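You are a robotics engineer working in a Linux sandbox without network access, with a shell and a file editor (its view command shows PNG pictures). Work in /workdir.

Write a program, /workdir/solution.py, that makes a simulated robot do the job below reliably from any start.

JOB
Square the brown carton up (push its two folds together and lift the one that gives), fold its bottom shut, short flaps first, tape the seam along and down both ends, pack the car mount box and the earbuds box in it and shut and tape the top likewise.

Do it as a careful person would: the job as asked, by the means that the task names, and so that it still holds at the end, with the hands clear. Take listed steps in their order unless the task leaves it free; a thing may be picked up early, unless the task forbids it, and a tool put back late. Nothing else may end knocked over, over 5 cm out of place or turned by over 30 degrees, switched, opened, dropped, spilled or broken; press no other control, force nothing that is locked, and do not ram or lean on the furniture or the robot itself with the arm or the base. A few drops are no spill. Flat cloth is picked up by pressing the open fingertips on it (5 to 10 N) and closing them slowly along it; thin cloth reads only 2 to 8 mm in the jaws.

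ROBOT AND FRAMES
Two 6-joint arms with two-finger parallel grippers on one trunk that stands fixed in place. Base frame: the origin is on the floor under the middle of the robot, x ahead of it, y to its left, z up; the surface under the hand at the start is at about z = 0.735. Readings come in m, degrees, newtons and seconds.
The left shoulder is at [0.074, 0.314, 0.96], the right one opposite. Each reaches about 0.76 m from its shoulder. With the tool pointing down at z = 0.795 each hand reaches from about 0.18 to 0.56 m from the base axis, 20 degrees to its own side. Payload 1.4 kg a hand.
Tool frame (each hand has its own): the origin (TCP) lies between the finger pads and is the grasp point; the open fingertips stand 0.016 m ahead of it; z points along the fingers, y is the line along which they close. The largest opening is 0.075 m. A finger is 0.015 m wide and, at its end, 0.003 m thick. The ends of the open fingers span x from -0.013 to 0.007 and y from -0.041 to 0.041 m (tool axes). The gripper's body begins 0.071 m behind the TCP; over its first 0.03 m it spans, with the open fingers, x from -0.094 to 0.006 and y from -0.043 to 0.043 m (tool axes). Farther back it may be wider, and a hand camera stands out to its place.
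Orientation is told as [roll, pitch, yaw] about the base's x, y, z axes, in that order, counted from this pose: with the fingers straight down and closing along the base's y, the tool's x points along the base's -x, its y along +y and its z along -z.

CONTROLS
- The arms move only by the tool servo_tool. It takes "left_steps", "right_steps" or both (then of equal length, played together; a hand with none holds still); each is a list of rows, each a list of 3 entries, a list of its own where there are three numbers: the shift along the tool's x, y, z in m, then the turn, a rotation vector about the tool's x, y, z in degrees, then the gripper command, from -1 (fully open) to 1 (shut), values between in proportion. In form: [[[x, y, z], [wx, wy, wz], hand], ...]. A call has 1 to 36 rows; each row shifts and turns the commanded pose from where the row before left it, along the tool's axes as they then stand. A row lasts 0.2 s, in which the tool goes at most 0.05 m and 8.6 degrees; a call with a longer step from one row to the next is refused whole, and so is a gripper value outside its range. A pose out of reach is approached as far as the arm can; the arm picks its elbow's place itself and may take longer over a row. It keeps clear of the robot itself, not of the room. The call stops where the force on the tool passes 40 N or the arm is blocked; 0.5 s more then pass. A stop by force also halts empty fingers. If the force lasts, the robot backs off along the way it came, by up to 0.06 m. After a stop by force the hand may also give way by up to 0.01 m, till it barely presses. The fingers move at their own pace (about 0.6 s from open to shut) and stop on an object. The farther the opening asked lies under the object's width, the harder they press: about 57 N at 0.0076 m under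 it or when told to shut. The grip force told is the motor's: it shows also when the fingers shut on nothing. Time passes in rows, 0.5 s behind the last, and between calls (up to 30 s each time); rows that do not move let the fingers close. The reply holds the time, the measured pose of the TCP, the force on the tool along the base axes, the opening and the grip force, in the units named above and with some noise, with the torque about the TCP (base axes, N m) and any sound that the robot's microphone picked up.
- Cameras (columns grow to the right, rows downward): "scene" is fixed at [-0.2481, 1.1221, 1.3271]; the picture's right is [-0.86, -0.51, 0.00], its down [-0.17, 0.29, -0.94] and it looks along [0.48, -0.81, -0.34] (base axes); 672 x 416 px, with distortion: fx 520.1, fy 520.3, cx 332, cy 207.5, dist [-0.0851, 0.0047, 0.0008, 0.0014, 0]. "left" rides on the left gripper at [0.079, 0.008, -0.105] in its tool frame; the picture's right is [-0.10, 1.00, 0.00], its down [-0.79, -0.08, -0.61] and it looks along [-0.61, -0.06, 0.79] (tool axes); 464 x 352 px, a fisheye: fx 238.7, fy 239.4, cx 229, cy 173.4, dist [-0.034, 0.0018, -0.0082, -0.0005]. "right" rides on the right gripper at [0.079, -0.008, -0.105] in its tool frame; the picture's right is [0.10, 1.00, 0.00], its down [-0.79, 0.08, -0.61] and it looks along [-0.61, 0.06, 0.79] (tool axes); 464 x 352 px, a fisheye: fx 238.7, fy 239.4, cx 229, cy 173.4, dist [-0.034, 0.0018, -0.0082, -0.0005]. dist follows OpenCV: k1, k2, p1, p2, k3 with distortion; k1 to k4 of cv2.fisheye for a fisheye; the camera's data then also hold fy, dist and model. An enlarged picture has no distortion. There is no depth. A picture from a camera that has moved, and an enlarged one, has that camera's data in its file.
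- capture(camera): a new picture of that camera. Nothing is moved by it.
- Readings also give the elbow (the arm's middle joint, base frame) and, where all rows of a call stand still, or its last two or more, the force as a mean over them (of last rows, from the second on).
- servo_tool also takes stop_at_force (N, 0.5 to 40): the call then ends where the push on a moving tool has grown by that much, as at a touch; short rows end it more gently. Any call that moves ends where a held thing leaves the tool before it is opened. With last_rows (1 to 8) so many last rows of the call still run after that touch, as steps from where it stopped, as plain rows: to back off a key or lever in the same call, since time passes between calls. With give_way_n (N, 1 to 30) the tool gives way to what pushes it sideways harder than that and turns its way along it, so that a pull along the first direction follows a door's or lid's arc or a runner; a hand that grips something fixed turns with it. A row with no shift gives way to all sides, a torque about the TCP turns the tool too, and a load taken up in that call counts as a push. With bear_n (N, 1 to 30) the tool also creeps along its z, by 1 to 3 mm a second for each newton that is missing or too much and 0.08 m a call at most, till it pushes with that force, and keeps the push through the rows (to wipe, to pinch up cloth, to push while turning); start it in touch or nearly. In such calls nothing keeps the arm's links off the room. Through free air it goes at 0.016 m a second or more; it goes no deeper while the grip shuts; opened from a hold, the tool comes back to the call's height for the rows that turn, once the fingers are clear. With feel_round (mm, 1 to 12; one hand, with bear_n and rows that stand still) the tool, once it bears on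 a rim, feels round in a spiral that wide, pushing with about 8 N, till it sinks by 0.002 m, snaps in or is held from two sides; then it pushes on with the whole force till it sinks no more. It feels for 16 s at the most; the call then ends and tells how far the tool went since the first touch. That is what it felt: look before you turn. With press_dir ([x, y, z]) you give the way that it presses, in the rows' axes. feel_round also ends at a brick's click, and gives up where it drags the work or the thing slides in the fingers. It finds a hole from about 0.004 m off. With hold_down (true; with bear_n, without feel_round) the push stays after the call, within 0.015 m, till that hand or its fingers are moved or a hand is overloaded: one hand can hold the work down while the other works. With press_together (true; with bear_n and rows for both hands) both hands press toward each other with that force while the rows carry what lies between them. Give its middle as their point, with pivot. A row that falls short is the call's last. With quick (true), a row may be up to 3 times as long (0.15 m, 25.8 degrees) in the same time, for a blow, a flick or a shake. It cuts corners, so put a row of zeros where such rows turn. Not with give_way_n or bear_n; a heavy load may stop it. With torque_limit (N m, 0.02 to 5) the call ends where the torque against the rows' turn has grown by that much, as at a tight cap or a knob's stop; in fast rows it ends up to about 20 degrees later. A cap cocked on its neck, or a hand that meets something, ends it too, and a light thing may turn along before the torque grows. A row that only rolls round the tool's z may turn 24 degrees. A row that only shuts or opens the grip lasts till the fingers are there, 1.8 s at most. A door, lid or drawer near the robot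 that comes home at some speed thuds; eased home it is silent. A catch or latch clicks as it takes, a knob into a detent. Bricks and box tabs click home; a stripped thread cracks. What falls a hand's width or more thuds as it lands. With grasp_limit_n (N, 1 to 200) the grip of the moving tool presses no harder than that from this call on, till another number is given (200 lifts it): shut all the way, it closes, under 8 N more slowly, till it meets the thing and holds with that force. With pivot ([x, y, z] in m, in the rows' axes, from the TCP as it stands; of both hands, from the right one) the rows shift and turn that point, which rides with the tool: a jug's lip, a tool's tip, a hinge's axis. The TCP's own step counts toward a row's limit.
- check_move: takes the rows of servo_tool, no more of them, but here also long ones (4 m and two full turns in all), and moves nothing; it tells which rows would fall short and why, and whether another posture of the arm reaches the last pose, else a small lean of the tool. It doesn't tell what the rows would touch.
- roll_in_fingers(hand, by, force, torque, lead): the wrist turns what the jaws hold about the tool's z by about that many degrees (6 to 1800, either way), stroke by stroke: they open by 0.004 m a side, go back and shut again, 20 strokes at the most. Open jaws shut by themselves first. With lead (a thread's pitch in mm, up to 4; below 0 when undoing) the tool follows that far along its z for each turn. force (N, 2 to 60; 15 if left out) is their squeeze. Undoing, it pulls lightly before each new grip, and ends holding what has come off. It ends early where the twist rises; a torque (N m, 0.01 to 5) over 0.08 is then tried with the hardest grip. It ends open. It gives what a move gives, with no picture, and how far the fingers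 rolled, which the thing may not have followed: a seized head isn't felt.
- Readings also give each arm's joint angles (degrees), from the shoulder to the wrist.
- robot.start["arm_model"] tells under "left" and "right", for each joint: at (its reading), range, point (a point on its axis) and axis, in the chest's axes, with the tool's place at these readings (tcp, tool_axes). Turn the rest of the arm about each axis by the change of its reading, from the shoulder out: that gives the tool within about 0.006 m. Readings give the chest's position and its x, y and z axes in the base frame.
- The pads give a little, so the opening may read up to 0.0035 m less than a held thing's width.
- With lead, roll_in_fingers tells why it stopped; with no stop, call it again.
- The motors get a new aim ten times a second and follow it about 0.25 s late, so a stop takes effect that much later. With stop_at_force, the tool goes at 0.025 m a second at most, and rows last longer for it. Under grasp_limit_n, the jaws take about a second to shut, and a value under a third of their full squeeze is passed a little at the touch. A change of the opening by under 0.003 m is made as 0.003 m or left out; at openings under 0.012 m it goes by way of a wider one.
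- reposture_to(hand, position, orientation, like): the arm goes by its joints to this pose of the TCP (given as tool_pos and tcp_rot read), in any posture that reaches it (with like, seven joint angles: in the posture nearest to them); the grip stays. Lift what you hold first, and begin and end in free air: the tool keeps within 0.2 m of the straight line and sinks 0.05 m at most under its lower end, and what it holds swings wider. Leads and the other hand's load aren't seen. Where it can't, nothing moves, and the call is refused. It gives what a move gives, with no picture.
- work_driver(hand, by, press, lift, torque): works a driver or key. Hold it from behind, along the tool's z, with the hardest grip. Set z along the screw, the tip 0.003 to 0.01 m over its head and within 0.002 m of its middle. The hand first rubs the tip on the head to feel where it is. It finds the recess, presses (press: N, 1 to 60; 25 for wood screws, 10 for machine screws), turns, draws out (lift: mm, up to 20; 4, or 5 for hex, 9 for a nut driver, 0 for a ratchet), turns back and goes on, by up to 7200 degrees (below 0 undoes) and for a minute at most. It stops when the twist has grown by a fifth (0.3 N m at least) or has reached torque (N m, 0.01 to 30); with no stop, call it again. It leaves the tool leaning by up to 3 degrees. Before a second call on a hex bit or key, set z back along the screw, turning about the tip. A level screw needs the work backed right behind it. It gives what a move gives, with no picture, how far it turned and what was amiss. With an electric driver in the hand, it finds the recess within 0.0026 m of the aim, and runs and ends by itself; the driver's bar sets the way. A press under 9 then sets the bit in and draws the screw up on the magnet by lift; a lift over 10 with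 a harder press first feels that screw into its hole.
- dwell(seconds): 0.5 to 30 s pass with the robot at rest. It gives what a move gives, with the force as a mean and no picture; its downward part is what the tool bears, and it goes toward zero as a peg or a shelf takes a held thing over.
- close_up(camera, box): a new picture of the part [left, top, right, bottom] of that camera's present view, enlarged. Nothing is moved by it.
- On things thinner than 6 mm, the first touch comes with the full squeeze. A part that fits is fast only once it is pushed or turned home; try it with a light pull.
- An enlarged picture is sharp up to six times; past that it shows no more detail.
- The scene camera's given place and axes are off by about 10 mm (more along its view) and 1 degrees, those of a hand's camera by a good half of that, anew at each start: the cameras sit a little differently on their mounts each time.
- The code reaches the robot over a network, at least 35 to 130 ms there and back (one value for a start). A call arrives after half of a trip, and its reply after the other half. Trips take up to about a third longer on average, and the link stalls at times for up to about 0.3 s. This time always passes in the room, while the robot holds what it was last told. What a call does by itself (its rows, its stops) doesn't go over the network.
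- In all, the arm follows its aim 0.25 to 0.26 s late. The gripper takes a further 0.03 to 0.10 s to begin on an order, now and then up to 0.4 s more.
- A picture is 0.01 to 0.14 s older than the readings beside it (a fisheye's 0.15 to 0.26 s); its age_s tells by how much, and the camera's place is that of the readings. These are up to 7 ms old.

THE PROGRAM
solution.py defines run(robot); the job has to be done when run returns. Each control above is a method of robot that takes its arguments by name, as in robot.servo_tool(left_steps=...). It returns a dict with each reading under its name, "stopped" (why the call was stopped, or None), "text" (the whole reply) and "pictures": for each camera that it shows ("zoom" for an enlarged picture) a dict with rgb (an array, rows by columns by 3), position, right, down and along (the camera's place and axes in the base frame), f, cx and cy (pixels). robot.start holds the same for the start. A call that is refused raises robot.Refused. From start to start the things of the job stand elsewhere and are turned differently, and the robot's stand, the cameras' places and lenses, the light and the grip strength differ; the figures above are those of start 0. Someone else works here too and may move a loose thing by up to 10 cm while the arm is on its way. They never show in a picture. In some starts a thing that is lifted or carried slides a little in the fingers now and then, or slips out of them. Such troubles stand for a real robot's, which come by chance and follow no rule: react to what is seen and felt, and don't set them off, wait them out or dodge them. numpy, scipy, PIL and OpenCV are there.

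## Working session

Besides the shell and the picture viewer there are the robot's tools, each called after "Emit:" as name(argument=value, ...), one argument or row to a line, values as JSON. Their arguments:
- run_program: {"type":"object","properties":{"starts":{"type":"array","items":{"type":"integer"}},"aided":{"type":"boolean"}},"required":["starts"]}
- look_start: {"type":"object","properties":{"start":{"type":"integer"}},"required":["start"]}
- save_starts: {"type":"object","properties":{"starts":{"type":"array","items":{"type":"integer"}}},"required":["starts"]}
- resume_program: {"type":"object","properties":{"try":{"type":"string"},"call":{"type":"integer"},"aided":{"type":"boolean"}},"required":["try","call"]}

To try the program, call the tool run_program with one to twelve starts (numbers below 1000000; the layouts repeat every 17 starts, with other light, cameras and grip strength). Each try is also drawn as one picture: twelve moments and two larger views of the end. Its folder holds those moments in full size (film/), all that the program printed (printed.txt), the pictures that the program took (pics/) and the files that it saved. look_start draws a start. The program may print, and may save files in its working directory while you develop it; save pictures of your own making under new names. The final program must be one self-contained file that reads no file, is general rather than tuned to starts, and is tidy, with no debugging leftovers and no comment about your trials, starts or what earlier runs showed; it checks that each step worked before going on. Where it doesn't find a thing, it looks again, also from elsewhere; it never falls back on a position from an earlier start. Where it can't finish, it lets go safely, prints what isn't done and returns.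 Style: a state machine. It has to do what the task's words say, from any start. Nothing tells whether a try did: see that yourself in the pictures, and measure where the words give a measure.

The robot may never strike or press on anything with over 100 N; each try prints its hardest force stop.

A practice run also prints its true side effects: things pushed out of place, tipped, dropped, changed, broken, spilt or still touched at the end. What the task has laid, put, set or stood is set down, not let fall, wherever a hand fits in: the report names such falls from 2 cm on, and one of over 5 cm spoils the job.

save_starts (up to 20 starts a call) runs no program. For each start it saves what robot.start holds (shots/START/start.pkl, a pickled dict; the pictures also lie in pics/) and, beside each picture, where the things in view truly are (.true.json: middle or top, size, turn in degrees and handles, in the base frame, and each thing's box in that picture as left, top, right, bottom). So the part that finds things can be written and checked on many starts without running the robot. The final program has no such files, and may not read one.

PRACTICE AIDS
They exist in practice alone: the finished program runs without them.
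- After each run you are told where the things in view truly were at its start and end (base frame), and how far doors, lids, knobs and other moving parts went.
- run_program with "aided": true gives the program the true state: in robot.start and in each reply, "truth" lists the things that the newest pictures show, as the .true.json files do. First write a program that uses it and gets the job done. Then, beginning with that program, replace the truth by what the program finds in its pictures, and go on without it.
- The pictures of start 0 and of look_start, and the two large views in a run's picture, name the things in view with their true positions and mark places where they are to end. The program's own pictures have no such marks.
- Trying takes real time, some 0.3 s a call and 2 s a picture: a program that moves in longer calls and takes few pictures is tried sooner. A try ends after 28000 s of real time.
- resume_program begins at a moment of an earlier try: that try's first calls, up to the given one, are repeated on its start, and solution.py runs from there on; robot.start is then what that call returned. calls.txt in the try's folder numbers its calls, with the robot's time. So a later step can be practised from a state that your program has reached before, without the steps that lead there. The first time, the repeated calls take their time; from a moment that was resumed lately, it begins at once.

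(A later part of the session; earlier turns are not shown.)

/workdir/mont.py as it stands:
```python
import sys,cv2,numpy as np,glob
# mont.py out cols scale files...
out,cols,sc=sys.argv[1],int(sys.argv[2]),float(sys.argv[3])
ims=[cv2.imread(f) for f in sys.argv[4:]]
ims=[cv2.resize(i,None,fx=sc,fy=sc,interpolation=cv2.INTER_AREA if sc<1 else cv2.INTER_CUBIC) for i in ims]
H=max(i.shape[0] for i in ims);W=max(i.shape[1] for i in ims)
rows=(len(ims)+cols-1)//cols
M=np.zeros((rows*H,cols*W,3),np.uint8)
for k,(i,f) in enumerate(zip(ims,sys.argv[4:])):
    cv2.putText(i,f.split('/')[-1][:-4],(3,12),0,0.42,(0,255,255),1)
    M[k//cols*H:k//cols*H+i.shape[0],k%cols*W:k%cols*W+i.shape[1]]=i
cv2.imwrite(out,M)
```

```bash
cd /workdir; ls; ls runs src; cat src/x_lib.py
```

```text
mk.sh
mock
mont.py
pics
runs
shots
solution.py
src
start0
v
runs:
002_start13
003_start0
004_start15
004_start16
005_start0
006_start0
007_start0
008_start0
009_start0
010_start0
011_start0
012_start0
013_start0
014_start0
015_start0
016_start0
017_start0
018_start0
019_start0

src:
e1.py
e10.py
e2.py
e3.py
e4.py
e5.py
e6.py
e7.py
e8.py
e9.py
s2.py
s3.py
search.py
x_lib.py
import numpy as np, cv2, time
from scipy.spatial.transform import Rotation as Rot
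np.set_printoptions(precision=4, suppress=True, linewidth=200)
R0 = np.diag([-1.0, 1.0, -1.0])
def A(*a): return np.array(a, float)
def rpy(r, p, y): return Rot.from_euler('xyz', [r, p, y], degrees=True).as_matrix() @ R0
def to_rpy(R): return Rot.from_matrix(R @ R0).as_euler('xyz', degrees=True)
def rv(v): return Rot.from_rotvec(np.radians(v)).as_matrix()
def to_rv(R): return np.degrees(Rot.from_matrix(R).as_rotvec())
def Rz(a): return rv([0,0,a])
def Ry(a): return rv([0,a,0])
def Rx(a): return rv([a,0,0])
def unit(v): return np.asarray(v,float)/np.linalg.norm(v)
class Bot:
    def __init__(s, robot):
        s.r = robot; s.last = robot.start; s.truth = {}
        s.grip = {h: (-1.0 if robot.start[h+'_opening']>0.07 else 1.0) for h in ('left','right')}
        s.cmd = {h: s.pose(h) for h in ('left','right')}
        s.note(robot.start)
    def note(s, rep):
        if 'left_tool_pos' in rep: s.last = rep
        for t in rep.get('truth', []) or []: s.truth[t['name'].replace('brown carton ','')] = t
        return rep
    def pose(s, h): return np.array(s.last[h+'_tool_pos']), rpy(*s.last[h+'_tcp_rot'])
    def show(s, tag='', hands=('left','right')):
        for h in hands:
            L=s.last
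            print(f"{tag} t={L['time_s']} {h[0]} p={L[h+'_tool_pos']} r={L[h+'_tcp_rot']} F={L[h+'_wrist_force']} o={L[h+'_opening']} d={np.round((s.pose(h)[0]-s.cmd[h][0])*1000,1)} q={[round(x) for x in L[h+'_joint angles']]}", L['stopped'] or '')
    def rows(s, h, path, n):
        p, R = s.cmd[h]; out = []
        for (p1, R1, g) in path:
            out.append([(R.T @ (p1 - p)).tolist(), to_rv(R.T @ R1).tolist(), float(g)])
            p, R = p1, R1
        return out
    def play(s, paths, **kw):
        n = max(len(v) for v in paths.values())
        paths = {h: list(v) + [v[-1]]*(n-len(v)) for h, v in paths.items()}
        for i in range(0, n, 36):
            args = {h+'_steps': s.rows(h, v[i:i+36], 0) for h, v in paths.items()}
            rep = s.note(s.r.servo_tool(**args, **kw))
            for h, v in paths.items():
                e = v[i:i+36][-1]; s.cmd[h] = e[:2]; s.grip[h] = e[2]
            if rep['stopped']:
                print('STOPPED', rep['stopped'])
                for h in paths: s.cmd[h] = s.pose(h)
                break
        return rep
    def line(s, h, p=None, R=None, g=None, v=0.03, w=7.0, n=None, start=None):
        p0, Ra = start or s.cmd[h]
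        p = p0 if p is None else np.array(p, float); R = Ra if R is None else R
        g = s.grip[h] if g is None else g
        d = to_rv(Ra.T @ R)
        n = n or max(1, int(np.ceil(max(np.linalg.norm(p-p0)/v, np.linalg.norm(d)/w))))
        return [(p0 + (p-p0)*k/n, Ra @ rv(d*k/n), g) for k in range(1, n+1)]
    def go(s, h, p=None, R=None, g=None, v=0.03, w=7.0, n=None, **kw):
        return s.play({h: s.line(h, p, R, g, v, w, n)}, **kw)
    def go2(s, L, Rr, v=0.03, w=7.0, **kw):
        n = max(len(s.line('left', *L, v=v, w=w)), len(s.line('right', *Rr, v=v, w=w)))
        return s.play({'left': s.line('left', *L, n=n), 'right': s.line('right', *Rr, n=n)}, **kw)
    def cap(s, c): return s.note(s.r.capture(camera=c))['pictures'][c]
    def zoom(s, c, box): return s.note(s.r.close_up(camera=c, box=[int(b) for b in box]))['pictures']['zoom']
def project(cam, P):
    P = np.atleast_2d(P) - cam['position']
    x, y, z = P @ cam['right'], P @ cam['down'], P @ cam['along']
    d = cam.get('dist'); fy = cam.get('fy', cam['f'])
    if d is None: a, b = x/z, y/z
    elif cam['model'] == 'fisheye':
        r = np.hypot(x, y) + 1e-12; t = np.arctan2(r, z); t2 = t*t
        k = t*(1+t2*(d[0]+t2*(d[1]+t2*(d[2]+t2*d[3]))))/r; a, b = x*k, y*k
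    else:
        x, y = x/z, y/z; r2 = x*x+y*y; k = 1+r2*(d[0]+r2*(d[1]+r2*d[4]))
        a = x*k+2*d[2]*x*y+d[3]*(r2+2*x*x); b = y*k+d[2]*(r2+2*y*y)+2*d[3]*x*y
    return np.stack([cam['cx']+cam['f']*a, cam['cy']+fy*b], -1)
QLO = A(-148,-88,2,-88,2,-118); QHI = A(173,118,175,88,178,118)
def ik(h, p, R):
    """joint angles (deg) and margin to the limits (deg; negative: out of reach)"""
    sg = 1.0 if h == 'right' else -1.0
    W = p + R @ A(-0.044, 0, -0.1663) - A(0.06, -0.3*sg, 0.96)
    az = np.arctan2(W[1], W[0]); Rl = Rz(-np.degrees(az)) @ R
    z = Rl[:, 2]
    pit = np.arctan2(-z[0], -z[2]); rol = np.arcsin(np.clip(z[1], -1, 1))
    M = (Ry(np.degrees(pit)) @ Rx(np.degrees(rol))).T @ Rl @ R0
    yw = np.degrees(np.arctan2(M[1, 0], M[0, 0]))
    r = np.hypot(W[0], W[1]) - 0.02 + 0.074*np.sin(pit); hz = W[2] + 0.074*np.cos(pit)
    l1, l2, off = 0.264, np.hypot(0.245, 0.06), np.degrees(np.arctan2(0.06, 0.245))
    c = (r*r + hz*hz - l1*l1 - l2*l2) / (2*l1*l2)
    e = np.arccos(np.clip(c, -1, 1))
    q2 = np.degrees(np.arctan2(r, hz) - np.arctan2(l2*np.sin(e), l1 + l2*np.cos(e)))
    q3 = np.degrees(e) + off
    q = A(sg*np.degrees(az), q2, q3, np.degrees(pit) + 180 - q2 - q3, 90 - sg*np.degrees(rol), -sg*yw)
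    m = min((q - QLO).min(), (QHI - q).min(), np.degrees(e) - 12 if c < 1 else -12 - 100*(c - 1))
    return q, m
def st(b, tag='', cam='scene'):
    if cam: b.cap(cam)
    T = b.truth; c = T.get('brown carton')
    ab = lambda n: ''.join(w[0] for w in n.split()[:2]) if not n.startswith('back') else 'k'+n.split()[1][0]
    print(tag, 'carton', c['centre'], c['yaw'], c['tilt'], ' '.join(f"{ab(n)}={t['now']:.0f}" for n, t in sorted(T.items()) if 'now' in t))
def chk(h, p, R):
    q, m = ik(h, np.array(p, float), R)
    if m < 1: print('!! reach', h, np.round(p, 3), to_rpy(R), np.round(q), round(m, 1))
_line = Bot.line
def line2(s, h, *a, **k):
    L = _line(s, h, *a, **k); chk(h, *L[-1][:2]); return L
Bot.line = line2
def frame(z, x=None, y=None):
    z = unit(z)
    if x is not None:
        x = unit(np.array(x, float) - z*np.dot(x, z)); y = np.cross(z, x)
    else:
        y = unit(np.array(y, float) - z*np.dot(y, z)); x = np.cross(y, z)
    return np.stack([x, y, z], 1)
def tip(p, R): return np.array(p, float) - 0.016*R[:, 2], R
def fk(h, q):
    sg = 1.0 if h == 'right' else -1.0
    B = Rz(sg*q[0]); p = A(0.06, -0.3*sg, 0.96) + B @ A(0.02, 0, 0)
    M = B @ Ry(q[1]); p = p + M @ A(0, 0, 0.264)
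    M = M @ Ry(q[2]-90); p = p + M @ A(0.245, 0, 0.06)
    M = M @ Ry(q[3]-90); p = p + M @ A(0, 0, -0.074)
    M = M @ Rx(-sg*(q[4]-90)) @ Rz(-sg*q[5]) @ R0
    return p + M @ A(0.044, 0, 0.1663), M
def jline(b, h, p, R, g=None, n=None, v=0.04, w=7.5):
    chk(h, p, R)
    q0, q1 = ik(h, *b.cmd[h])[0], ik(h, np.array(p), R)[0]; g = b.grip[h] if g is None else g
    P = [fk(h, q0 + (q1-q0)*k/20) for k in range(21)]
    m = max(max(np.linalg.norm(a[0]-c[0])/v, np.linalg.norm(to_rv(a[1].T @ c[1]))/w) for a, c in zip(P, P[1:]))*20
    n = n or max(1, int(np.ceil(m)))
    return [(*fk(h, q0 + (q1-q0)*k/n), g) for k in range(1, n)] + [(np.array(p, float), R, g)]
def jgo(b, **t):
    n = max(len(jline(b, h, *a)) for h, a in t.items())
    return b.play({h: jline(b, h, *(list(a)+[None])[:3], n=n) for h, a in t.items()})
def via(b, v=0.03, w=7.0, **t):
    """t: hand -> list of (p,R,g) waypoints; equal counts"""
    out = {h: [] for h in t}; cur = {h: b.cmd[h] for h in t}
    for k in range(len(next(iter(t.values())))):
        n = max(len(_line(b, h, *t[h][k], v=v, w=w, start=cur[h])) for h in t)
        for h in t: out[h] += b.line(h, *t[h][k], n=n, start=cur[h]); cur[h] = t[h][k][:2]
    return b.play(out)
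def box_pose(b):
    """centre, axes (x left->right, y toward top, z front->back), wall angle, from the newest truth"""
    if type(b.r).__name__ == 'Mock':
        p, R = b.r.body('carton'); a = b.r.d.joint('right wall').qpos[0]
        return p + R @ A(0.075*np.cos(a), 0, 0.075*np.sin(a)), R, np.degrees(a)
    T = {t['name'].replace('brown carton ', ''): t for t in b.last['truth']}
    a = next((T[k]['now'] if k != 'back wall' else 180-T[k]['now'] for k in ('right wall','left wall','back wall') if k in T), 90)
    d = 0.0765*A(np.cos(np.radians(a)), 0, np.sin(np.radians(a)))
    mid = {'front': -d, 'back': d, 'left': A(-.112,0,0), 'right': A(.112,0,0)}
    M, P = [mid['front']], [T['brown carton']['centre']]
    for w, c in mid.items():
        if w+' wall' in T: M.append(c); P.append(T[w+' wall']['centre'])
        for e, sg in (('top', 1), ('bottom', -1)):
            if f'{w} {e} flap' in T: M.append(c + A(0, sg*(.051 if w in ('front','back') else .047), 0)); P.append(T[f'{w} {e} flap']['pivot'])
    M, P = np.array(M), np.array(P)
    R = Rot.align_vectors(P-P.mean(0), M-M.mean(0))[0].as_matrix()
    return P.mean(0) - R @ M.mean(0), R, a
def st(b, tag='', cam='scene'):
    if cam: b.cap(cam)
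    c, R, a = box_pose(b); T = {t['name'].replace('brown carton ', ''): t for t in b.last['truth']}
    ab = lambda n: ''.join(w[0] for w in n.split()[:2]) if not n.startswith('back') else 'k'+n.split()[1][0]
    print(tag, 't=%.0f' % b.last['time_s'], 'c', c.round(3), 'x', R[:,0].round(2), 'top', R[:,1].round(2), 'wall %.0f' % a, ' '.join(f"{ab(n)}={t['now']:.0f}" for n, t in sorted(T.items()) if 'flap' in n and abs(t['now']) > .9))
    return c, R, a
def clamp_pose(c, th, sg, gap, ga=30):
    cc = Ry(th+212) @ A(0,0,1)*sg; R = frame(A(0,-sg,0), y=cc) @ Ry(-ga)
    return tip(c + A(0, sg*gap, 0), R)
def gun_pose(b):
    t = b.truth['red tape gun']; return np.array(t['handles'][0]), t
def look_pose(target, R, d=0.2, off=15):
    """TCP pose from which the hand camera has target at distance d, off degrees from tool z toward the fingers"""
    o = np.radians(off); return np.array(target) - R @ A(0.079 - d*np.sin(o), 0, -0.105 + d*np.cos(o)), R
def zoom_at(b, cam, P, half=60):
    c = b.cap(cam); u, v = project(c, P)[0]; H, W = c['rgb'].shape[:2]
    u = np.clip(u, half, W-half); v = np.clip(v, half, H-half)
    return b.zoom(cam, [u-half, v-half, u+half, v+half])
ROLLER = A(.2235,-.034,0)
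def gun_frame(t, psi, tilt=0):
    t = unit(t); d = A(0,0,-1); ca, sa = np.cos(np.radians(psi)), np.sin(np.radians(psi))
    X = d*ca - t*sa; Y = -t*ca - d*sa
    return rv(t*tilt) @ np.stack([X, Y, np.cross(X, Y)], 1)
def gun_tcp(P, G, gx=.03, T=np.diag([-1.,1,-1])): return np.array(P) + G @ (A(gx,0,0) - ROLLER), G @ T
```

```bash
cd /workdir; cat src/e4.py; cat src/e5.py; cat src/s3.py; cat src/search.py
```

```text
def square(b):
    RL=rpy(-35,0,0); RR=rpy(22,0,0)
    x=0.435; yl,yr=0.102,-0.272
    via(b,left=[(*tip(A(x,yl+.025,.83),RL),1),(*tip(A(x,yl+.025,.76),RL),1)],right=[(*tip(A(x,yr-.025,.83),RR),1),(*tip(A(x,yr-.025,.76),RR),1)])
    via(b,v=.01,left=[(*tip(A(x,yl+.025,.735),RL),1),(*tip(A(x,yl-.015,.735),RL),1),(*tip(A(x,yl-.025,.735),RL),1)],right=[(*tip(A(x,yr-.025,.735),RR),1),(*tip(A(x,yr+.02,.737),RR),1),(*tip(A(x,yr+.05,.78),RR),1)])
    for k in range(1,9):
        b.go2((*tip(A(x,yl-.025-.006*k,.735),RL),1),(*tip(A(x,yr+.05+.015*k,.78+.008*k),RR),1),v=.008)
        d=np.linalg.norm(b.pose('left')[0]-b.pose('right')[0]); b.show('k%d d=%.3f'%(k,d),['right'])
        if d<0.35: break
    c,R,a=st(b,'popped')
    B=c+R@A(.112-.0765*np.cos(np.radians(a)),0,-.0765*np.sin(np.radians(a)))
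    for top in (90,100,115):
        def P(a): t=np.radians(a); return A(x,B[1]-.13*np.cos(t)-.002,.743+.13*np.sin(t))
        RR=rpy(30,-5,0)
        via(b,v=.015,left=[(*tip(A(x,B[1]+.222,.736),rpy(-35-max(0,top-95),0,0)),1)]*2,right=[(*tip(P(top-15),RR),1),(*tip(P(top),RR),1)]); st(b,'push')
        b.go('right',*tip(P(top)+A(0,-.05,0),RR)); c,R,a=st(b,'rel')
        if a>87: break
def flip(b,th0,th1,z1,zc=.90):
    c,R,a=box_pose(b); S=(('left',1),('right',-1))
    g=lambda th:30+max(0,15-th)*1.0
    jgo(b,**{h:(*clamp_pose(c+A(0,0,.05),th0,sg,.18,g(th0)),-1) for h,sg in S})
    via(b,**{h:[(*clamp_pose(c,th0,sg,.14,g(th0)),-1)] for h,sg in S})
    via(b,v=.008,**{h:[(*clamp_pose(c,th0,sg,.088,g(th0)),-1)] for h,sg in S}); b.show('clamp'); st(b,'clamp')
    W={h:[] for h,_ in S}
    for k in np.linspace(0,1,7)[1:]:
        th=th0+(th1-th0)*k; cc=A(.43,0,0)*k+c*(1-k); cc[2]=.741+.127*abs(np.sin(np.radians(th)))+.079*abs(np.cos(np.radians(th)))+.015
        for h,sg in S: W[h].append((*clamp_pose(cc,th,sg,.088,g(th)),-1))
    via(b,v=.02,w=5,**W); st(b,'turned')
    cc[2]=z1-.012
    via(b,v=.008,**{h:[(*clamp_pose(cc,th,sg,.088,g(th)),-1),(*clamp_pose(cc,th,sg,.14,g(th)),-1)] for h,sg in S}); st(b,'set')
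def run(robot):
    b = Bot(robot)
    square(b)
    via(b,left=[(*tip(A(.42,.19,.85),rpy(-35,0,0)),1)],right=[(*tip(A(.42,-.2,.88),rpy(30,0,0)),1)]); st(b)
    flip(b,0,90,.868)
    c,R,a=box_pose(b); S=(('left',1),('right',-1)); u=-R[:,0]; u[2]=0; u=unit(u); up=A(0,0,1)
    def P(sg,a,r=.055):
        t=np.radians(a); ga=np.radians(55-max(0,a-30)*.3)
        Rr=frame(-sg*u*np.sin(ga)-up*np.cos(ga),x=sg*u)
        return (*tip(c+sg*u*(.112-r*np.sin(t)+.004*np.cos(t))+up*(.047+r*np.cos(t)+.004*np.sin(t)),Rr),1)
    jgo(b,**{h:(P(sg,-20)[0]+sg*u*.03,*P(sg,-20)[1:]) for h,sg in S})
    for top in (45,90,130):
        via(b,v=.015,**{h:[P(sg,a) for a in np.arange(-15,top+1,15)]+[P(sg,top)] for h,sg in S}); b.show(); st(b,'push%d'%top)
        via(b,**{h:[P(sg,a) for a in np.arange(top,-20,-30)]+[P(sg,-20)] for h,sg in S}); st(b,'rel')
    robot.dwell(seconds=4); st(b,'later')

def overbend(b):
    c,R,a=st(b,'s0'); x=c[0]
    for top,hold in ((145,6),(160,0),(160,6)):
        B=c+R@A(.112-.0765*np.cos(np.radians(a)),0,-.0765*np.sin(np.radians(a)))
        def P(a): t=np.radians(a); return A(x,B[1]-.14*np.cos(t)-.004*np.sin(t),.743+.14*np.sin(t))
        RR=rpy(12,-5,0)
        via(b,v=.015,left=[(*tip(A(x,B[1]+.222,.737),rpy(-62 if top<150 else -72,0,0)),1)]*4,right=[(*tip(P(t),RR),1) for t in (90,110,130,top)]); b.show(); st(b,'push')
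        if hold: b.r.dwell(seconds=hold); st(b,'held')
        via(b,v=.015,right=[(*tip(P(120),RR),1),(*tip(P(90),RR),1),(*tip(P(60),RR),1)]); st(b,'rel')
        b.r.dwell(seconds=2); c,R,a=st(b,'later')
        if a>87: break
def flip(b,th0,th1,z1,zc=.90):
    c,R,a=box_pose(b); S=(('left',1),('right',-1))
    g=lambda th:30+max(0,15-th)*1.0
    jgo(b,**{h:(*clamp_pose(c+A(0,0,.05),th0,sg,.18,g(th0)),-1) for h,sg in S})
    via(b,**{h:[(*clamp_pose(c,th0,sg,.14,g(th0)),-1)] for h,sg in S})
    via(b,v=.008,**{h:[(*clamp_pose(c,th0,sg,.088,g(th0)),-1)] for h,sg in S}); b.show('clamp'); st(b,'clamp')
    W={h:[] for h,_ in S}
    for k in np.linspace(0,1,7)[1:]:
        th=th0+(th1-th0)*k; cc=A(.43,0,0)*k+c*(1-k); cc[2]=.741+.127*abs(np.sin(np.radians(th)))+.079*abs(np.cos(np.radians(th)))+.015
        for h,sg in S: W[h].append((*clamp_pose(cc,th,sg,.088,g(th)),-1))
    via(b,v=.02,w=5,**W); st(b,'turned')
    cc[2]=z1-.012
    via(b,v=.008,**{h:[(*clamp_pose(cc,th,sg,.088,g(th)),-1),(*clamp_pose(cc,th,sg,.14,g(th)),-1)] for h,sg in S}); st(b,'set')
def run(robot):
    b = Bot(robot)
    overbend(b)
    via(b,left=[(*tip(A(.42,.19,.85),rpy(-35,0,0)),1)],right=[(*tip(A(.42,-.2,.88),rpy(30,0,0)),1)]); st(b)
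    if box_pose(b)[2]<80: return
    flip(b,0,90,.868)
    c,R,a=box_pose(b); S=(('left',1),('right',-1)); u=-R[:,0]; u[2]=0; u=unit(u); up=A(0,0,1)
    def P(sg,a,r=.055):
        t=np.radians(a); ga=np.radians(55-max(0,a-30)*.3)
        Rr=frame(-sg*u*np.sin(ga)-up*np.cos(ga),x=sg*u)
        return (*tip(c+sg*u*(.112-r*np.sin(t)+.004*np.cos(t))+up*(.047+r*np.cos(t)+.004*np.sin(t)),Rr),1)
    jgo(b,**{h:(P(sg,-20)[0]+sg*u*.03,*P(sg,-20)[1:]) for h,sg in S})
    for top in (45,90,130):
        via(b,v=.015,**{h:[P(sg,a) for a in np.arange(-15,top+1,15)]+[P(sg,top)] for h,sg in S}); b.show(); st(b,'push%d'%top)
        via(b,**{h:[P(sg,a) for a in np.arange(top,-20,-30)]+[P(sg,-20)] for h,sg in S}); st(b,'rel')
    robot.dwell(seconds=4); st(b,'later')
exec(open('src/x_lib.py').read())
BODY=np.array([(x,y,z) for x in(-.094,.006) for y in(-.043,.043) for z in(-.071,-.09)]+[(-.044+.031*np.cos(a),.031*np.sin(a),z) for a in np.arange(8)*np.pi/4 for z in(-.1,-.2)]+[(.087+x,y,-.116+z) for x in(-.016,.016) for y in(-.022,.022) for z in(-.016,.016)]+[(-.088,y,-.06) for y in (-.068,.068)])
def pinch(c,th,sg,sig,pi0,up,w=0,r=.055):
    M=Ry(th); s=np.radians(sig); f=M@A(-np.cos(s),sg*np.sin(s),0); n=M@A(0,0,1)
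    z=-f*np.cos(np.radians(pi0))-n*np.sin(np.radians(pi0))
    return c+M@A(-.047,sg*.112,w)+f*r, frame(z,x=n*up)
if __name__=='__main__':
 for up in (1,-1):
  for pi0 in (0,10,20,30,40):
    o=[]
    for th,x in ((0,.45),(30,.44),(60,.43),(90,.43),(90,.40)):
      c=A(x,0,.741+.127*np.sin(np.radians(th))+.079*np.cos(np.radians(th))+.01)
      ms=[]
      for sig in (20,30,40,50,60):
          p,R=pinch(c,th,1,sig,pi0,up);q,mm=ik('left',p,R);B=p+BODY@R.T
          cl=np.hypot(np.maximum(B[:,0]-.15,0),np.maximum(B[:,2]-.87,0)).min()
          ms.append('%3d'%min(mm,cl*1000-10))
      o.append(' '.join(ms))
    print(up,'%2d'%pi0,' | '.join(o))
exec(open('src/x_lib.py').read())
import itertools
def ikv(h,P,R):
    sg=1.0 if h=='right' else -1.0
    W=P+R@A(-0.044,0,-0.1663)-A(0.06,-0.3*sg,0.96)
    az=np.arctan2(W[...,1],W[...,0]);c,s=np.cos(az),np.sin(az)
    def loc(v): return np.stack([c*v[...,0]+s*v[...,1],-s*v[...,0]+c*v[...,1],v[...,2]+0*c],-1)
    z=loc(R[...,2]);x=loc(R[...,0]);y=loc(R[...,1])
    pit=np.arctan2(-z[...,0],-z[...,2]);rol=np.arcsin(np.clip(z[...,1],-1,1))
    f=np.stack([np.cos(pit),0*pit,-np.sin(pit)],-1)
    yw=np.arctan2(-(y*f).sum(-1),-(x*f).sum(-1))
    r=np.hypot(W[...,0],W[...,1])-0.02+0.074*np.sin(pit);hz=W[...,2]+0.074*np.cos(pit)
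    l1,l2,off=0.264,np.hypot(0.245,0.06),np.degrees(np.arctan2(0.06,0.245))
    cc=(r*r+hz*hz-l1*l1-l2*l2)/(2*l1*l2);e=np.arccos(np.clip(cc,-1,1))
    q2=np.degrees(np.arctan2(r,hz)-np.arctan2(l2*np.sin(e),l1+l2*np.cos(e)));q3=np.degrees(e)+off
    q=np.stack([sg*np.degrees(az),q2,q3,np.degrees(pit)+180-q2-q3,90-sg*np.degrees(rol),-sg*np.degrees(yw)],-1)
    m=np.minimum(np.minimum((q-QLO).min(-1),(QHI-q).min(-1)),np.where(cc<1,np.degrees(e)-15,-15-100*(cc-1)))
    return q,m,W+A(0.06,-0.3*sg,0.96)
if __name__=='__main__':
  print(ikv('right',A(0.4226, -0.263, 0.8202),rpy(7.3, -11.3, -87.8))[0])
  L=0.222
  path=[(-L/2-.012,-.055,-5),(-L/2-.012,0,0),(-L/2,.012,15),(0,.012,45),(L/2,.012,80),(L/2+.012,0,100),(L/2+.012,-.055,100),(L/2+.012,-.055,80)]
  res=[]
  CX,CY=np.meshgrid(np.arange(0.40,0.56,0.03),np.arange(-0.35,0.12,0.04));C=np.stack([CX.ravel(),CY.ravel(),0*CX.ravel()],-1)
  for h,gr in itertools.product(('left','right'),('G1','G2')):
    best=[]
    for be in (range(-30,56,10) if gr=='G1' else range(-50,41,10)):
      cb,sb=np.cos(np.radians(be)),np.sin(np.radians(be))
      z=A(sb,0,-cb);y=A(0,1,0) if gr=='G1' else A(0,-1,0);T=np.stack([np.cross(y,z),y,z],1)
      for psi in range(0,360,10):
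        t=Rz(psi)@A(1,0,0);d=A(0,0,-1);mm=np.full(len(C),99.);
        for top in (0.917,0.846):
          for s,dz,a in path:
            ca,sa=np.cos(np.radians(a)),np.sin(np.radians(a));X=d*ca-t*sa;Y=-t*ca-d*sa;G=np.stack([X,Y,np.cross(X,Y)],1)
            P=C+t*s+A(0,0,top+dz)-G@A(0.2235-0.02,-0.034,0)
            q,m,W=ikv(h,P,G@T)
            for pt,rad in ((W,0.045),(P-G@A(0.085,0,0),0.02),(P+G@T@A(0.079,0,-0.105),0.025),(P+G@T@A(-0.044,0,-0.09),0.05)):
                cl=np.minimum(pt[:,2]-0.741,np.hypot(np.maximum(pt[:,0]-0.15,0),np.maximum(pt[:,2]-0.87,0)))-rad
                m=np.minimum(m,cl*1000)
            mm=np.minimum(mm,m)
        i=mm.argmax();best.append((round(mm[i],1),be,psi,C[i,:2].round(2).tolist()))
    best.sort(reverse=True);print(h,gr,best[:7])
```

View /workdir/start0/pics/000_scene.png

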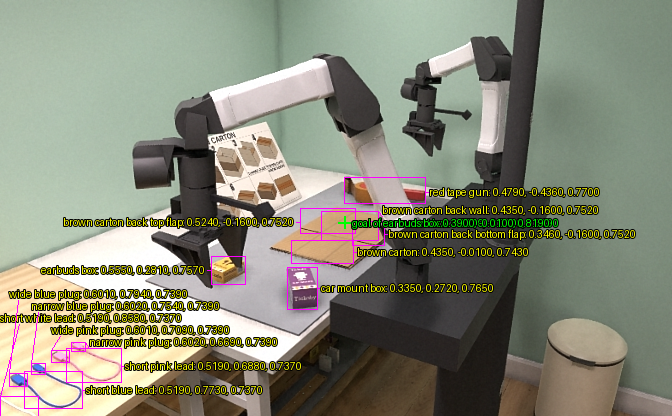

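```bash
cd /workdir; ls v runs/012_start0 runs/018_start0 runs/018_start0/pics; cat shots/0/pics/*scene*.true.json | head -c 6000; cat src/e9.py; cat src/e8.py
```

```text
runs/012_start0:
calls.txt
film
film.png
pics
printed.txt
solution.py

runs/018_start0:
calls.txt
film
film.png
pics
printed.txt
solution.py

runs/018_start0/pics:
023_zoom.json
023_zoom.png
029_left.json
029_left.png
030_zoom.json
030_zoom.png
036_left.json
036_left.png
037_zoom.json
037_zoom.png
042_left.json
042_left.png
043_zoom.json
043_zoom.png
048_left.json
048_left.png
049_zoom.json
049_zoom.png
055_left.json
055_left.png
056_zoom.json
056_zoom.png
058_left.json
058_left.png
059_zoom.json
059_zoom.png

v:
a.png
m.png
scenes0.png
scenes1.png
{"time_s": 0.0, "things": [{"name": "brown carton", "centre": [0.435, -0.01, 0.743], "size": [0.22, 0.101, 0.004], "yaw": -90.0, "tilt": 0, "foot_top_z": [0.741, 0.744], "box": [291, 240, 353, 263]}, {"name": "car mount box", "centre": [0.335, 0.272, 0.765], "size": [0.055, 0.105, 0.048], "yaw": -138.0, "tilt": 0, "foot_top_z": [0.741, 0.789], "box": [287, 267, 317, 309]}, {"name": "brown carton inside", "top": [0.39, -0.01, 0.819], "size": [0.208, 0.138], "yaw": -90.0}, {"name": "earbuds box", "centre": [0.555, 0.281, 0.757], "size": [0.054, 0.075, 0.032], "yaw": 176.0, "tilt": 0, "foot_top_z": [0.741, 0.773], "box": [211, 256, 245, 284]}, {"name": "red tape gun", "centre": [0.479, -0.436, 0.77], "size": [0.307, 0.125, 0.058], "yaw": 10.0, "tilt": 0, "foot_top_z": [0.741, 0.799], "handles": [[0.39, -0.47, 0.77]], "box": [344, 177, 425, 203]}, {"name": "brown carton right bottom flap", "centre": [0.35, -0.196, 0.745], "handles": [[0.32, -0.172, 0.745]], "moves": "turns", "axis": [0.0, 1.0, -0.03], "pivot": [0.388, -0.195, 0.745], "now": -0.0, "shut_open": [90.0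, 0.0]}, {"name": "brown carton back bottom flap", "centre": [0.346, -0.16, 0.752], "handles": [[0.316, -0.196, 0.752]], "moves": "turns", "axis": [0.0, -1.0, 0.0], "pivot": [0.384, -0.16, 0.752], "now": 0.0, "shut_open": [90.0, 0.0], "box": [352, 221, 384, 245]}, {"name": "short pink lead", "centre": [0.519, 0.688, 0.737], "corners": [[0.472, 0.705, 0.737], [0.477, 0.666, 0.737], [0.584, 0.669, 0.739], [0.58, 0.709, 0.739]], "top_z": 0.739, "box": [66, 348, 121, 382]}, {"name": "brown carton back wall", "centre": [0.435, -0.16, 0.752], "moves": "turns", "axis": [-1.0, 0.0, 0.0], "pivot": [0.435, -0.27, 0.75], "now": 178.0, "shut_open": [90.0, 0.0], "box": [321, 211, 378, 240]}, {"name": "short blue lead", "centre": [0.519, 0.773, 0.737], "corners": [[0.472, 0.79, 0.737], [0.477, 0.751, 0.737], [0.584, 0.754, 0.739], [0.58, 0.794, 0.739]], "top_z": 0.739, "box": [24, 371, 82, 408]}, {"name": "narrow pink plug", "centre": [0.602, 0.669, 0.739], "size": [0.012, 0.008, 0.038], "yaw": -90.0, "tilt": 90, "foot_top_z": [0.735, 0.743], "box": [71, 342, 85, 351]}, {"name": "brown carton back top flap", "centre": [0.524, -0.16, 0.752], "handles": [[0.553, -0.16, 0.752]], "moves": "turns", "axis": [0.0, 1.0, 0.0], "pivot": [0.485, -0.16, 0.752], "now": 0.0, "shut_open": [90.0, 0.0], "box": [300, 208, 355, 233]}, {"name": "wide pink plug", "centre": [0.601, 0.709, 0.739], "size": [0.016, 0.008, 0.045], "yaw": -90.0, "tilt": 90, "foot_top_z": [0.735, 0.743], "box": [51, 350, 69, 362]}, {"name": "short white lead", "centre": [0.519, 0.858, 0.737], "corners": [[0.472, 0.874, 0.737], [0.472, 0.838, 0.737], [0.584, 0.839, 0.739], [0.58, 0.879, 0.739]], "top_z": 0.739, "box": [0, 396, 38, 421]}, {"name": "narrow blue plug", "centre": [0.602, 0.754, 0.739], "size": [0.012, 0.008, 0.038],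 "yaw": -90.0, "tilt": 90, "foot_top_z": [0.735, 0.743], "box": [31, 363, 45, 374]}, {"name": "wide blue plug", "centre": [0.601, 0.794, 0.739], "size": [0.016, 0.008, 0.045], "yaw": -90.0, "tilt": 90, "foot_top_z": [0.735, 0.743], "box": [9, 373, 27, 386]}]}T2=np.diag([1.,-1,-1])
def run(robot):
    b = Bot(robot); b.grip['right']=1
    def G(y,z,psi,tl=0): return (*gun_tcp(A(.50,y,z),gun_frame(A(0,1,0),psi,tl),T=T2),1)
    def look(tag,y,z):
        zoom_at(b,'left',A(.48,y,z),85); t=gun_pose(b)[1]; print('   ',b.truth['brown carton']['centre'],t['tilt'],t['foot_top_z'],[k for k in b.truth if 'tape' in k])
    jgo(b,left=(*look_pose(A(.48,0.0,.77),rpy(-55,0,25),.36,16),-1))
    for psi,z,tl in ((0,.72,4),(-15,.72,5),(-27,.72,7),(50,.70,4),(25,.67,9)):
        via(b,v=.02,right=[G(-.03,.82,psi)])
        via(b,v=.01,right=[G(-.03,z,psi,tl)]*3); b.show('down%d'%psi,['right'])
        via(b,v=.008,right=[G(.05,z,psi,tl)]); b.show('drawn',['right']); look('',0,.77)
        if b.last['stopped']: break
    via(b,v=.01,right=[G(.06,.84,25)]); look('lifted',0.02,.78)
T2=np.diag([1.,-1,-1])
def run(robot):
    b = Bot(robot); c,t=gun_pose(b)
    Rg=Rz(t['yaw']); p=c+Rg@A(.03,0,0); R=rpy(0,0,t['yaw'])
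    via(b,right=[(p+A(0,0,.09),R,-1)],left=[(A(.40,.3,.95),rpy(-45,-20,0),-1)])
    via(b,v=.015,right=[(p+A(0,0,-.006),R,-1)])
    b.go('right',g=1,n=5)
    p2=A(.385,-.505,.77); R=rpy(0,-2,62)
    via(b,v=.02,right=[(p+A(0,0,.05),rpy(0,0,t['yaw']),1),(p2+A(0,0,.05),R,1),(p2+A(0,0,0),R,1)])
    b.go('right',g=-1,n=4); b.go('right',p2+A(0,0,.09)); b.cap('right'); c,t=gun_pose(b); print(t)
    Rg=Rz(t['yaw']); p=c+Rg@A(.03,0,0); R=rpy(0,0,t['yaw']-180)
    jgo(b,right=(p+A(0,0,.09),R,-1))
    via(b,v=.015,right=[(p+A(0,0,-.006),R,-1)]); b.show('at',['right'])
    b.go('right',g=1,n=5); b.show('shut',['right'])
    via(b,v=.02,right=[(p+A(0,0,.15),R,1)])
    def G(y,z,psi): return (*gun_tcp(A(.48,y,z),gun_frame(A(0,1,0),psi,0),T=T2),1)
    jgo(b,right=G(-.15,.85,25)); b.show('pose',['right'])
    jgo(b,right=G(-.04,.80,25)); b.show('pose',['right'])
    P=look_pose(A(.48,-.03,.77),rpy(-65,-10,0),.30,14)
    jgo(b,left=(*P,-1)); zoom_at(b,'left',A(.48,-.03,.78),70); print(gun_pose(b)[1])
```

```bash
cd /workdir; cat runs/018_start0/printed.txt; python3 mont.py v/a.png 3 0.8 runs/018_start0/pics/0{30,37,43,49,56,59}_zoom.png; ls runs/00[2-5]*/pics
```

```text
down0 t=42.0 r p=[0.5202, -0.0586, 0.954] r=[114.4, -84.5, -115.2] F=[-2.6, -1.4, 2.6] o=0.0218 d=[ 6.7  5.4 41. ] q=[39, 30, 0, 127, -70, 130, 3] 
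drawn t=44.6 r p=[0.5239, 0.0183, 0.9529] r=[103.7, -85.0, -104.3] F=[-2.2, -4.1, 1.3] o=0.0218 d=[10.4  2.3 39.9] q=[47, 38, 0, 111, -60, 138, 4] 
    [0.435, -0.01, 0.743] 90 [0.736, 1.055] ['red tape gun']
down-15 t=50.4 r p=[0.5229, -0.1083, 0.9317] r=[90.3, -70.6, -91.0] F=[-2.3, -0.9, 2.0] o=0.0218 d=[ 7.4  4.6 34.3] q=[31, 29, 0, 135, -74, 122, 19] 
drawn t=53.0 r p=[0.525, -0.0319, 0.9305] r=[88.6, -70.7, -89.4] F=[-2.0, -2.6, 0.0] o=0.0218 d=[ 9.5  1.  33.1] q=[40, 34, 0, 123, -67, 131, 20] 
    [0.435, -0.01, 0.743] 89 [0.709, 1.041] ['red tape gun']
down-27 t=58.7 r p=[0.5271, -0.1439, 0.9069] r=[85.1, -59.0, -86.4] F=[-1.8, -0.1, 1.7] o=0.0218 d=[ 8.   4.2 31.1] q=[24, 31, 0, 139, -77, 115, 32] 
drawn t=61.4 r p=[0.5281, -0.0667, 0.9056] r=[84.8, -59.3, -85.9] F=[-1.2, -2.7, 0.0] o=0.0218 d=[ 9.   1.4 29.8] q=[35, 35, 0, 129, -71, 125, 32] 
    [0.435, -0.01, 0.743] 87 [0.69, 1.019] ['red tape gun']
down50 t=66.9 r p=[0.5121, 0.0954, 0.9343] r=[-91.8, -43.8, 89.6] F=[-1.8, -4.1, -0.5] o=0.0218 d=[ 1.6 -1.  84.2] q=[56, 56, 0, 83, -52, 148, -48] 
drawn t=67.7 r p=[0.5121, 0.0954, 0.9343] r=[-91.8, -43.8, 89.6] F=[-2.9, -2.7, -0.6] o=0.0218 d=[  1.6 -81.   84.2] q=[56, 56, 0, 83, -52, 148, -48] 
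    [0.435, -0.01, 0.743] 91 [0.748, 1.056] ['red tape gun']
down25 t=75.3 r p=[0.5298, -0.0569, 0.9637] r=[-88.2, -68.3, 87.5] F=[-2.7, -0.9, 5.2] o=0.0218 d=[  0.1 -77.9 106.3] q=[41, 30, 0, 120, -59, 132, -21] 
drawn t=78.1 r p=[0.5357, 0.0235, 0.9645] r=[-87.8, -68.2, 88.1] F=[-1.6, -3.0, 3.5] o=0.0218 d=[  6.  -77.5 107.1] q=[48, 39, 0, 102, -51, 138, -21] 
    [0.435, -0.01, 0.743] 88 [0.748, 1.081] ['red tape gun']
    [0.435, -0.01, 0.743] 90 [0.855, 1.187] ['red tape gun']
runs/002_start13/pics:
000_left.json
000_left.png
000_right.json
000_right.png
000_scene.json
000_scene.png
001_zoom.json
001_zoom.png
002_zoom.json
002_zoom.png

runs/003_start0/pics:
000_left.json
000_left.png
000_right.json
000_right.png
000_scene.json
000_scene.png
003_right.json
003_right.png
004_zoom.json
004_zoom.png
008_right.json
008_right.png
009_zoom.json
009_zoom.png
014_right.json
014_right.png
015_zoom.json
015_zoom.png
020_right.json
020_right.png
021_zoom.json
021_zoom.png

runs/004_start15/pics:
000_left.json
000_left.png
000_right.json
000_right.png
000_scene.json
000_scene.png
001_zoom.json
001_zoom.png
002_zoom.json
002_zoom.png
003_zoom.json
003_zoom.png

runs/004_start16/pics:
000_left.json
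000_left.png
000_right.json
000_right.png
000_scene.json
000_scene.png
001_zoom.json
001_zoom.png
002_zoom.json
002_zoom.png

runs/005_start0/pics:
000_left.json
000_left.png
000_right.json
000_right.png
000_scene.json
000_scene.png
008_scene.json
008_scene.png
010_scene.json
010_scene.png
012_scene.json
012_scene.png
014_scene.json
014_scene.png
```

View /workdir/v/a.png

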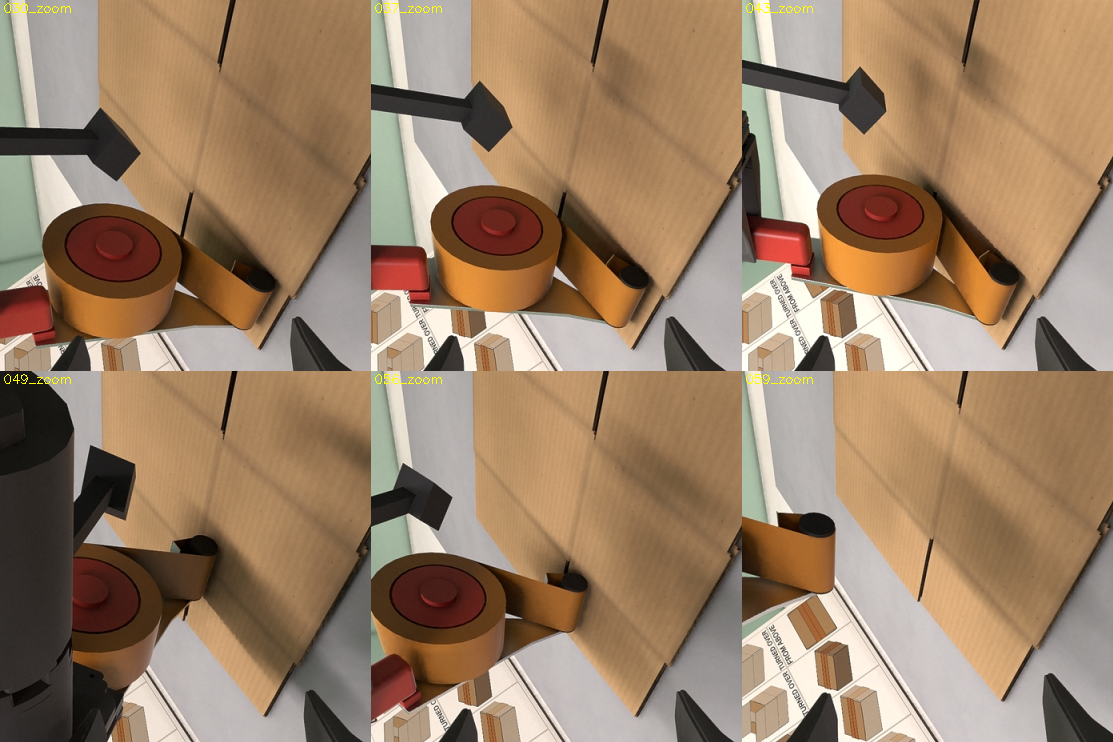

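```bash
cd /workdir; python3 mont.py v/a.png 2 1.0 runs/002_start13/pics/00{1,2}_zoom.png runs/004_start15/pics/00{1,2}_zoom.png
```

```text
(no output)
```

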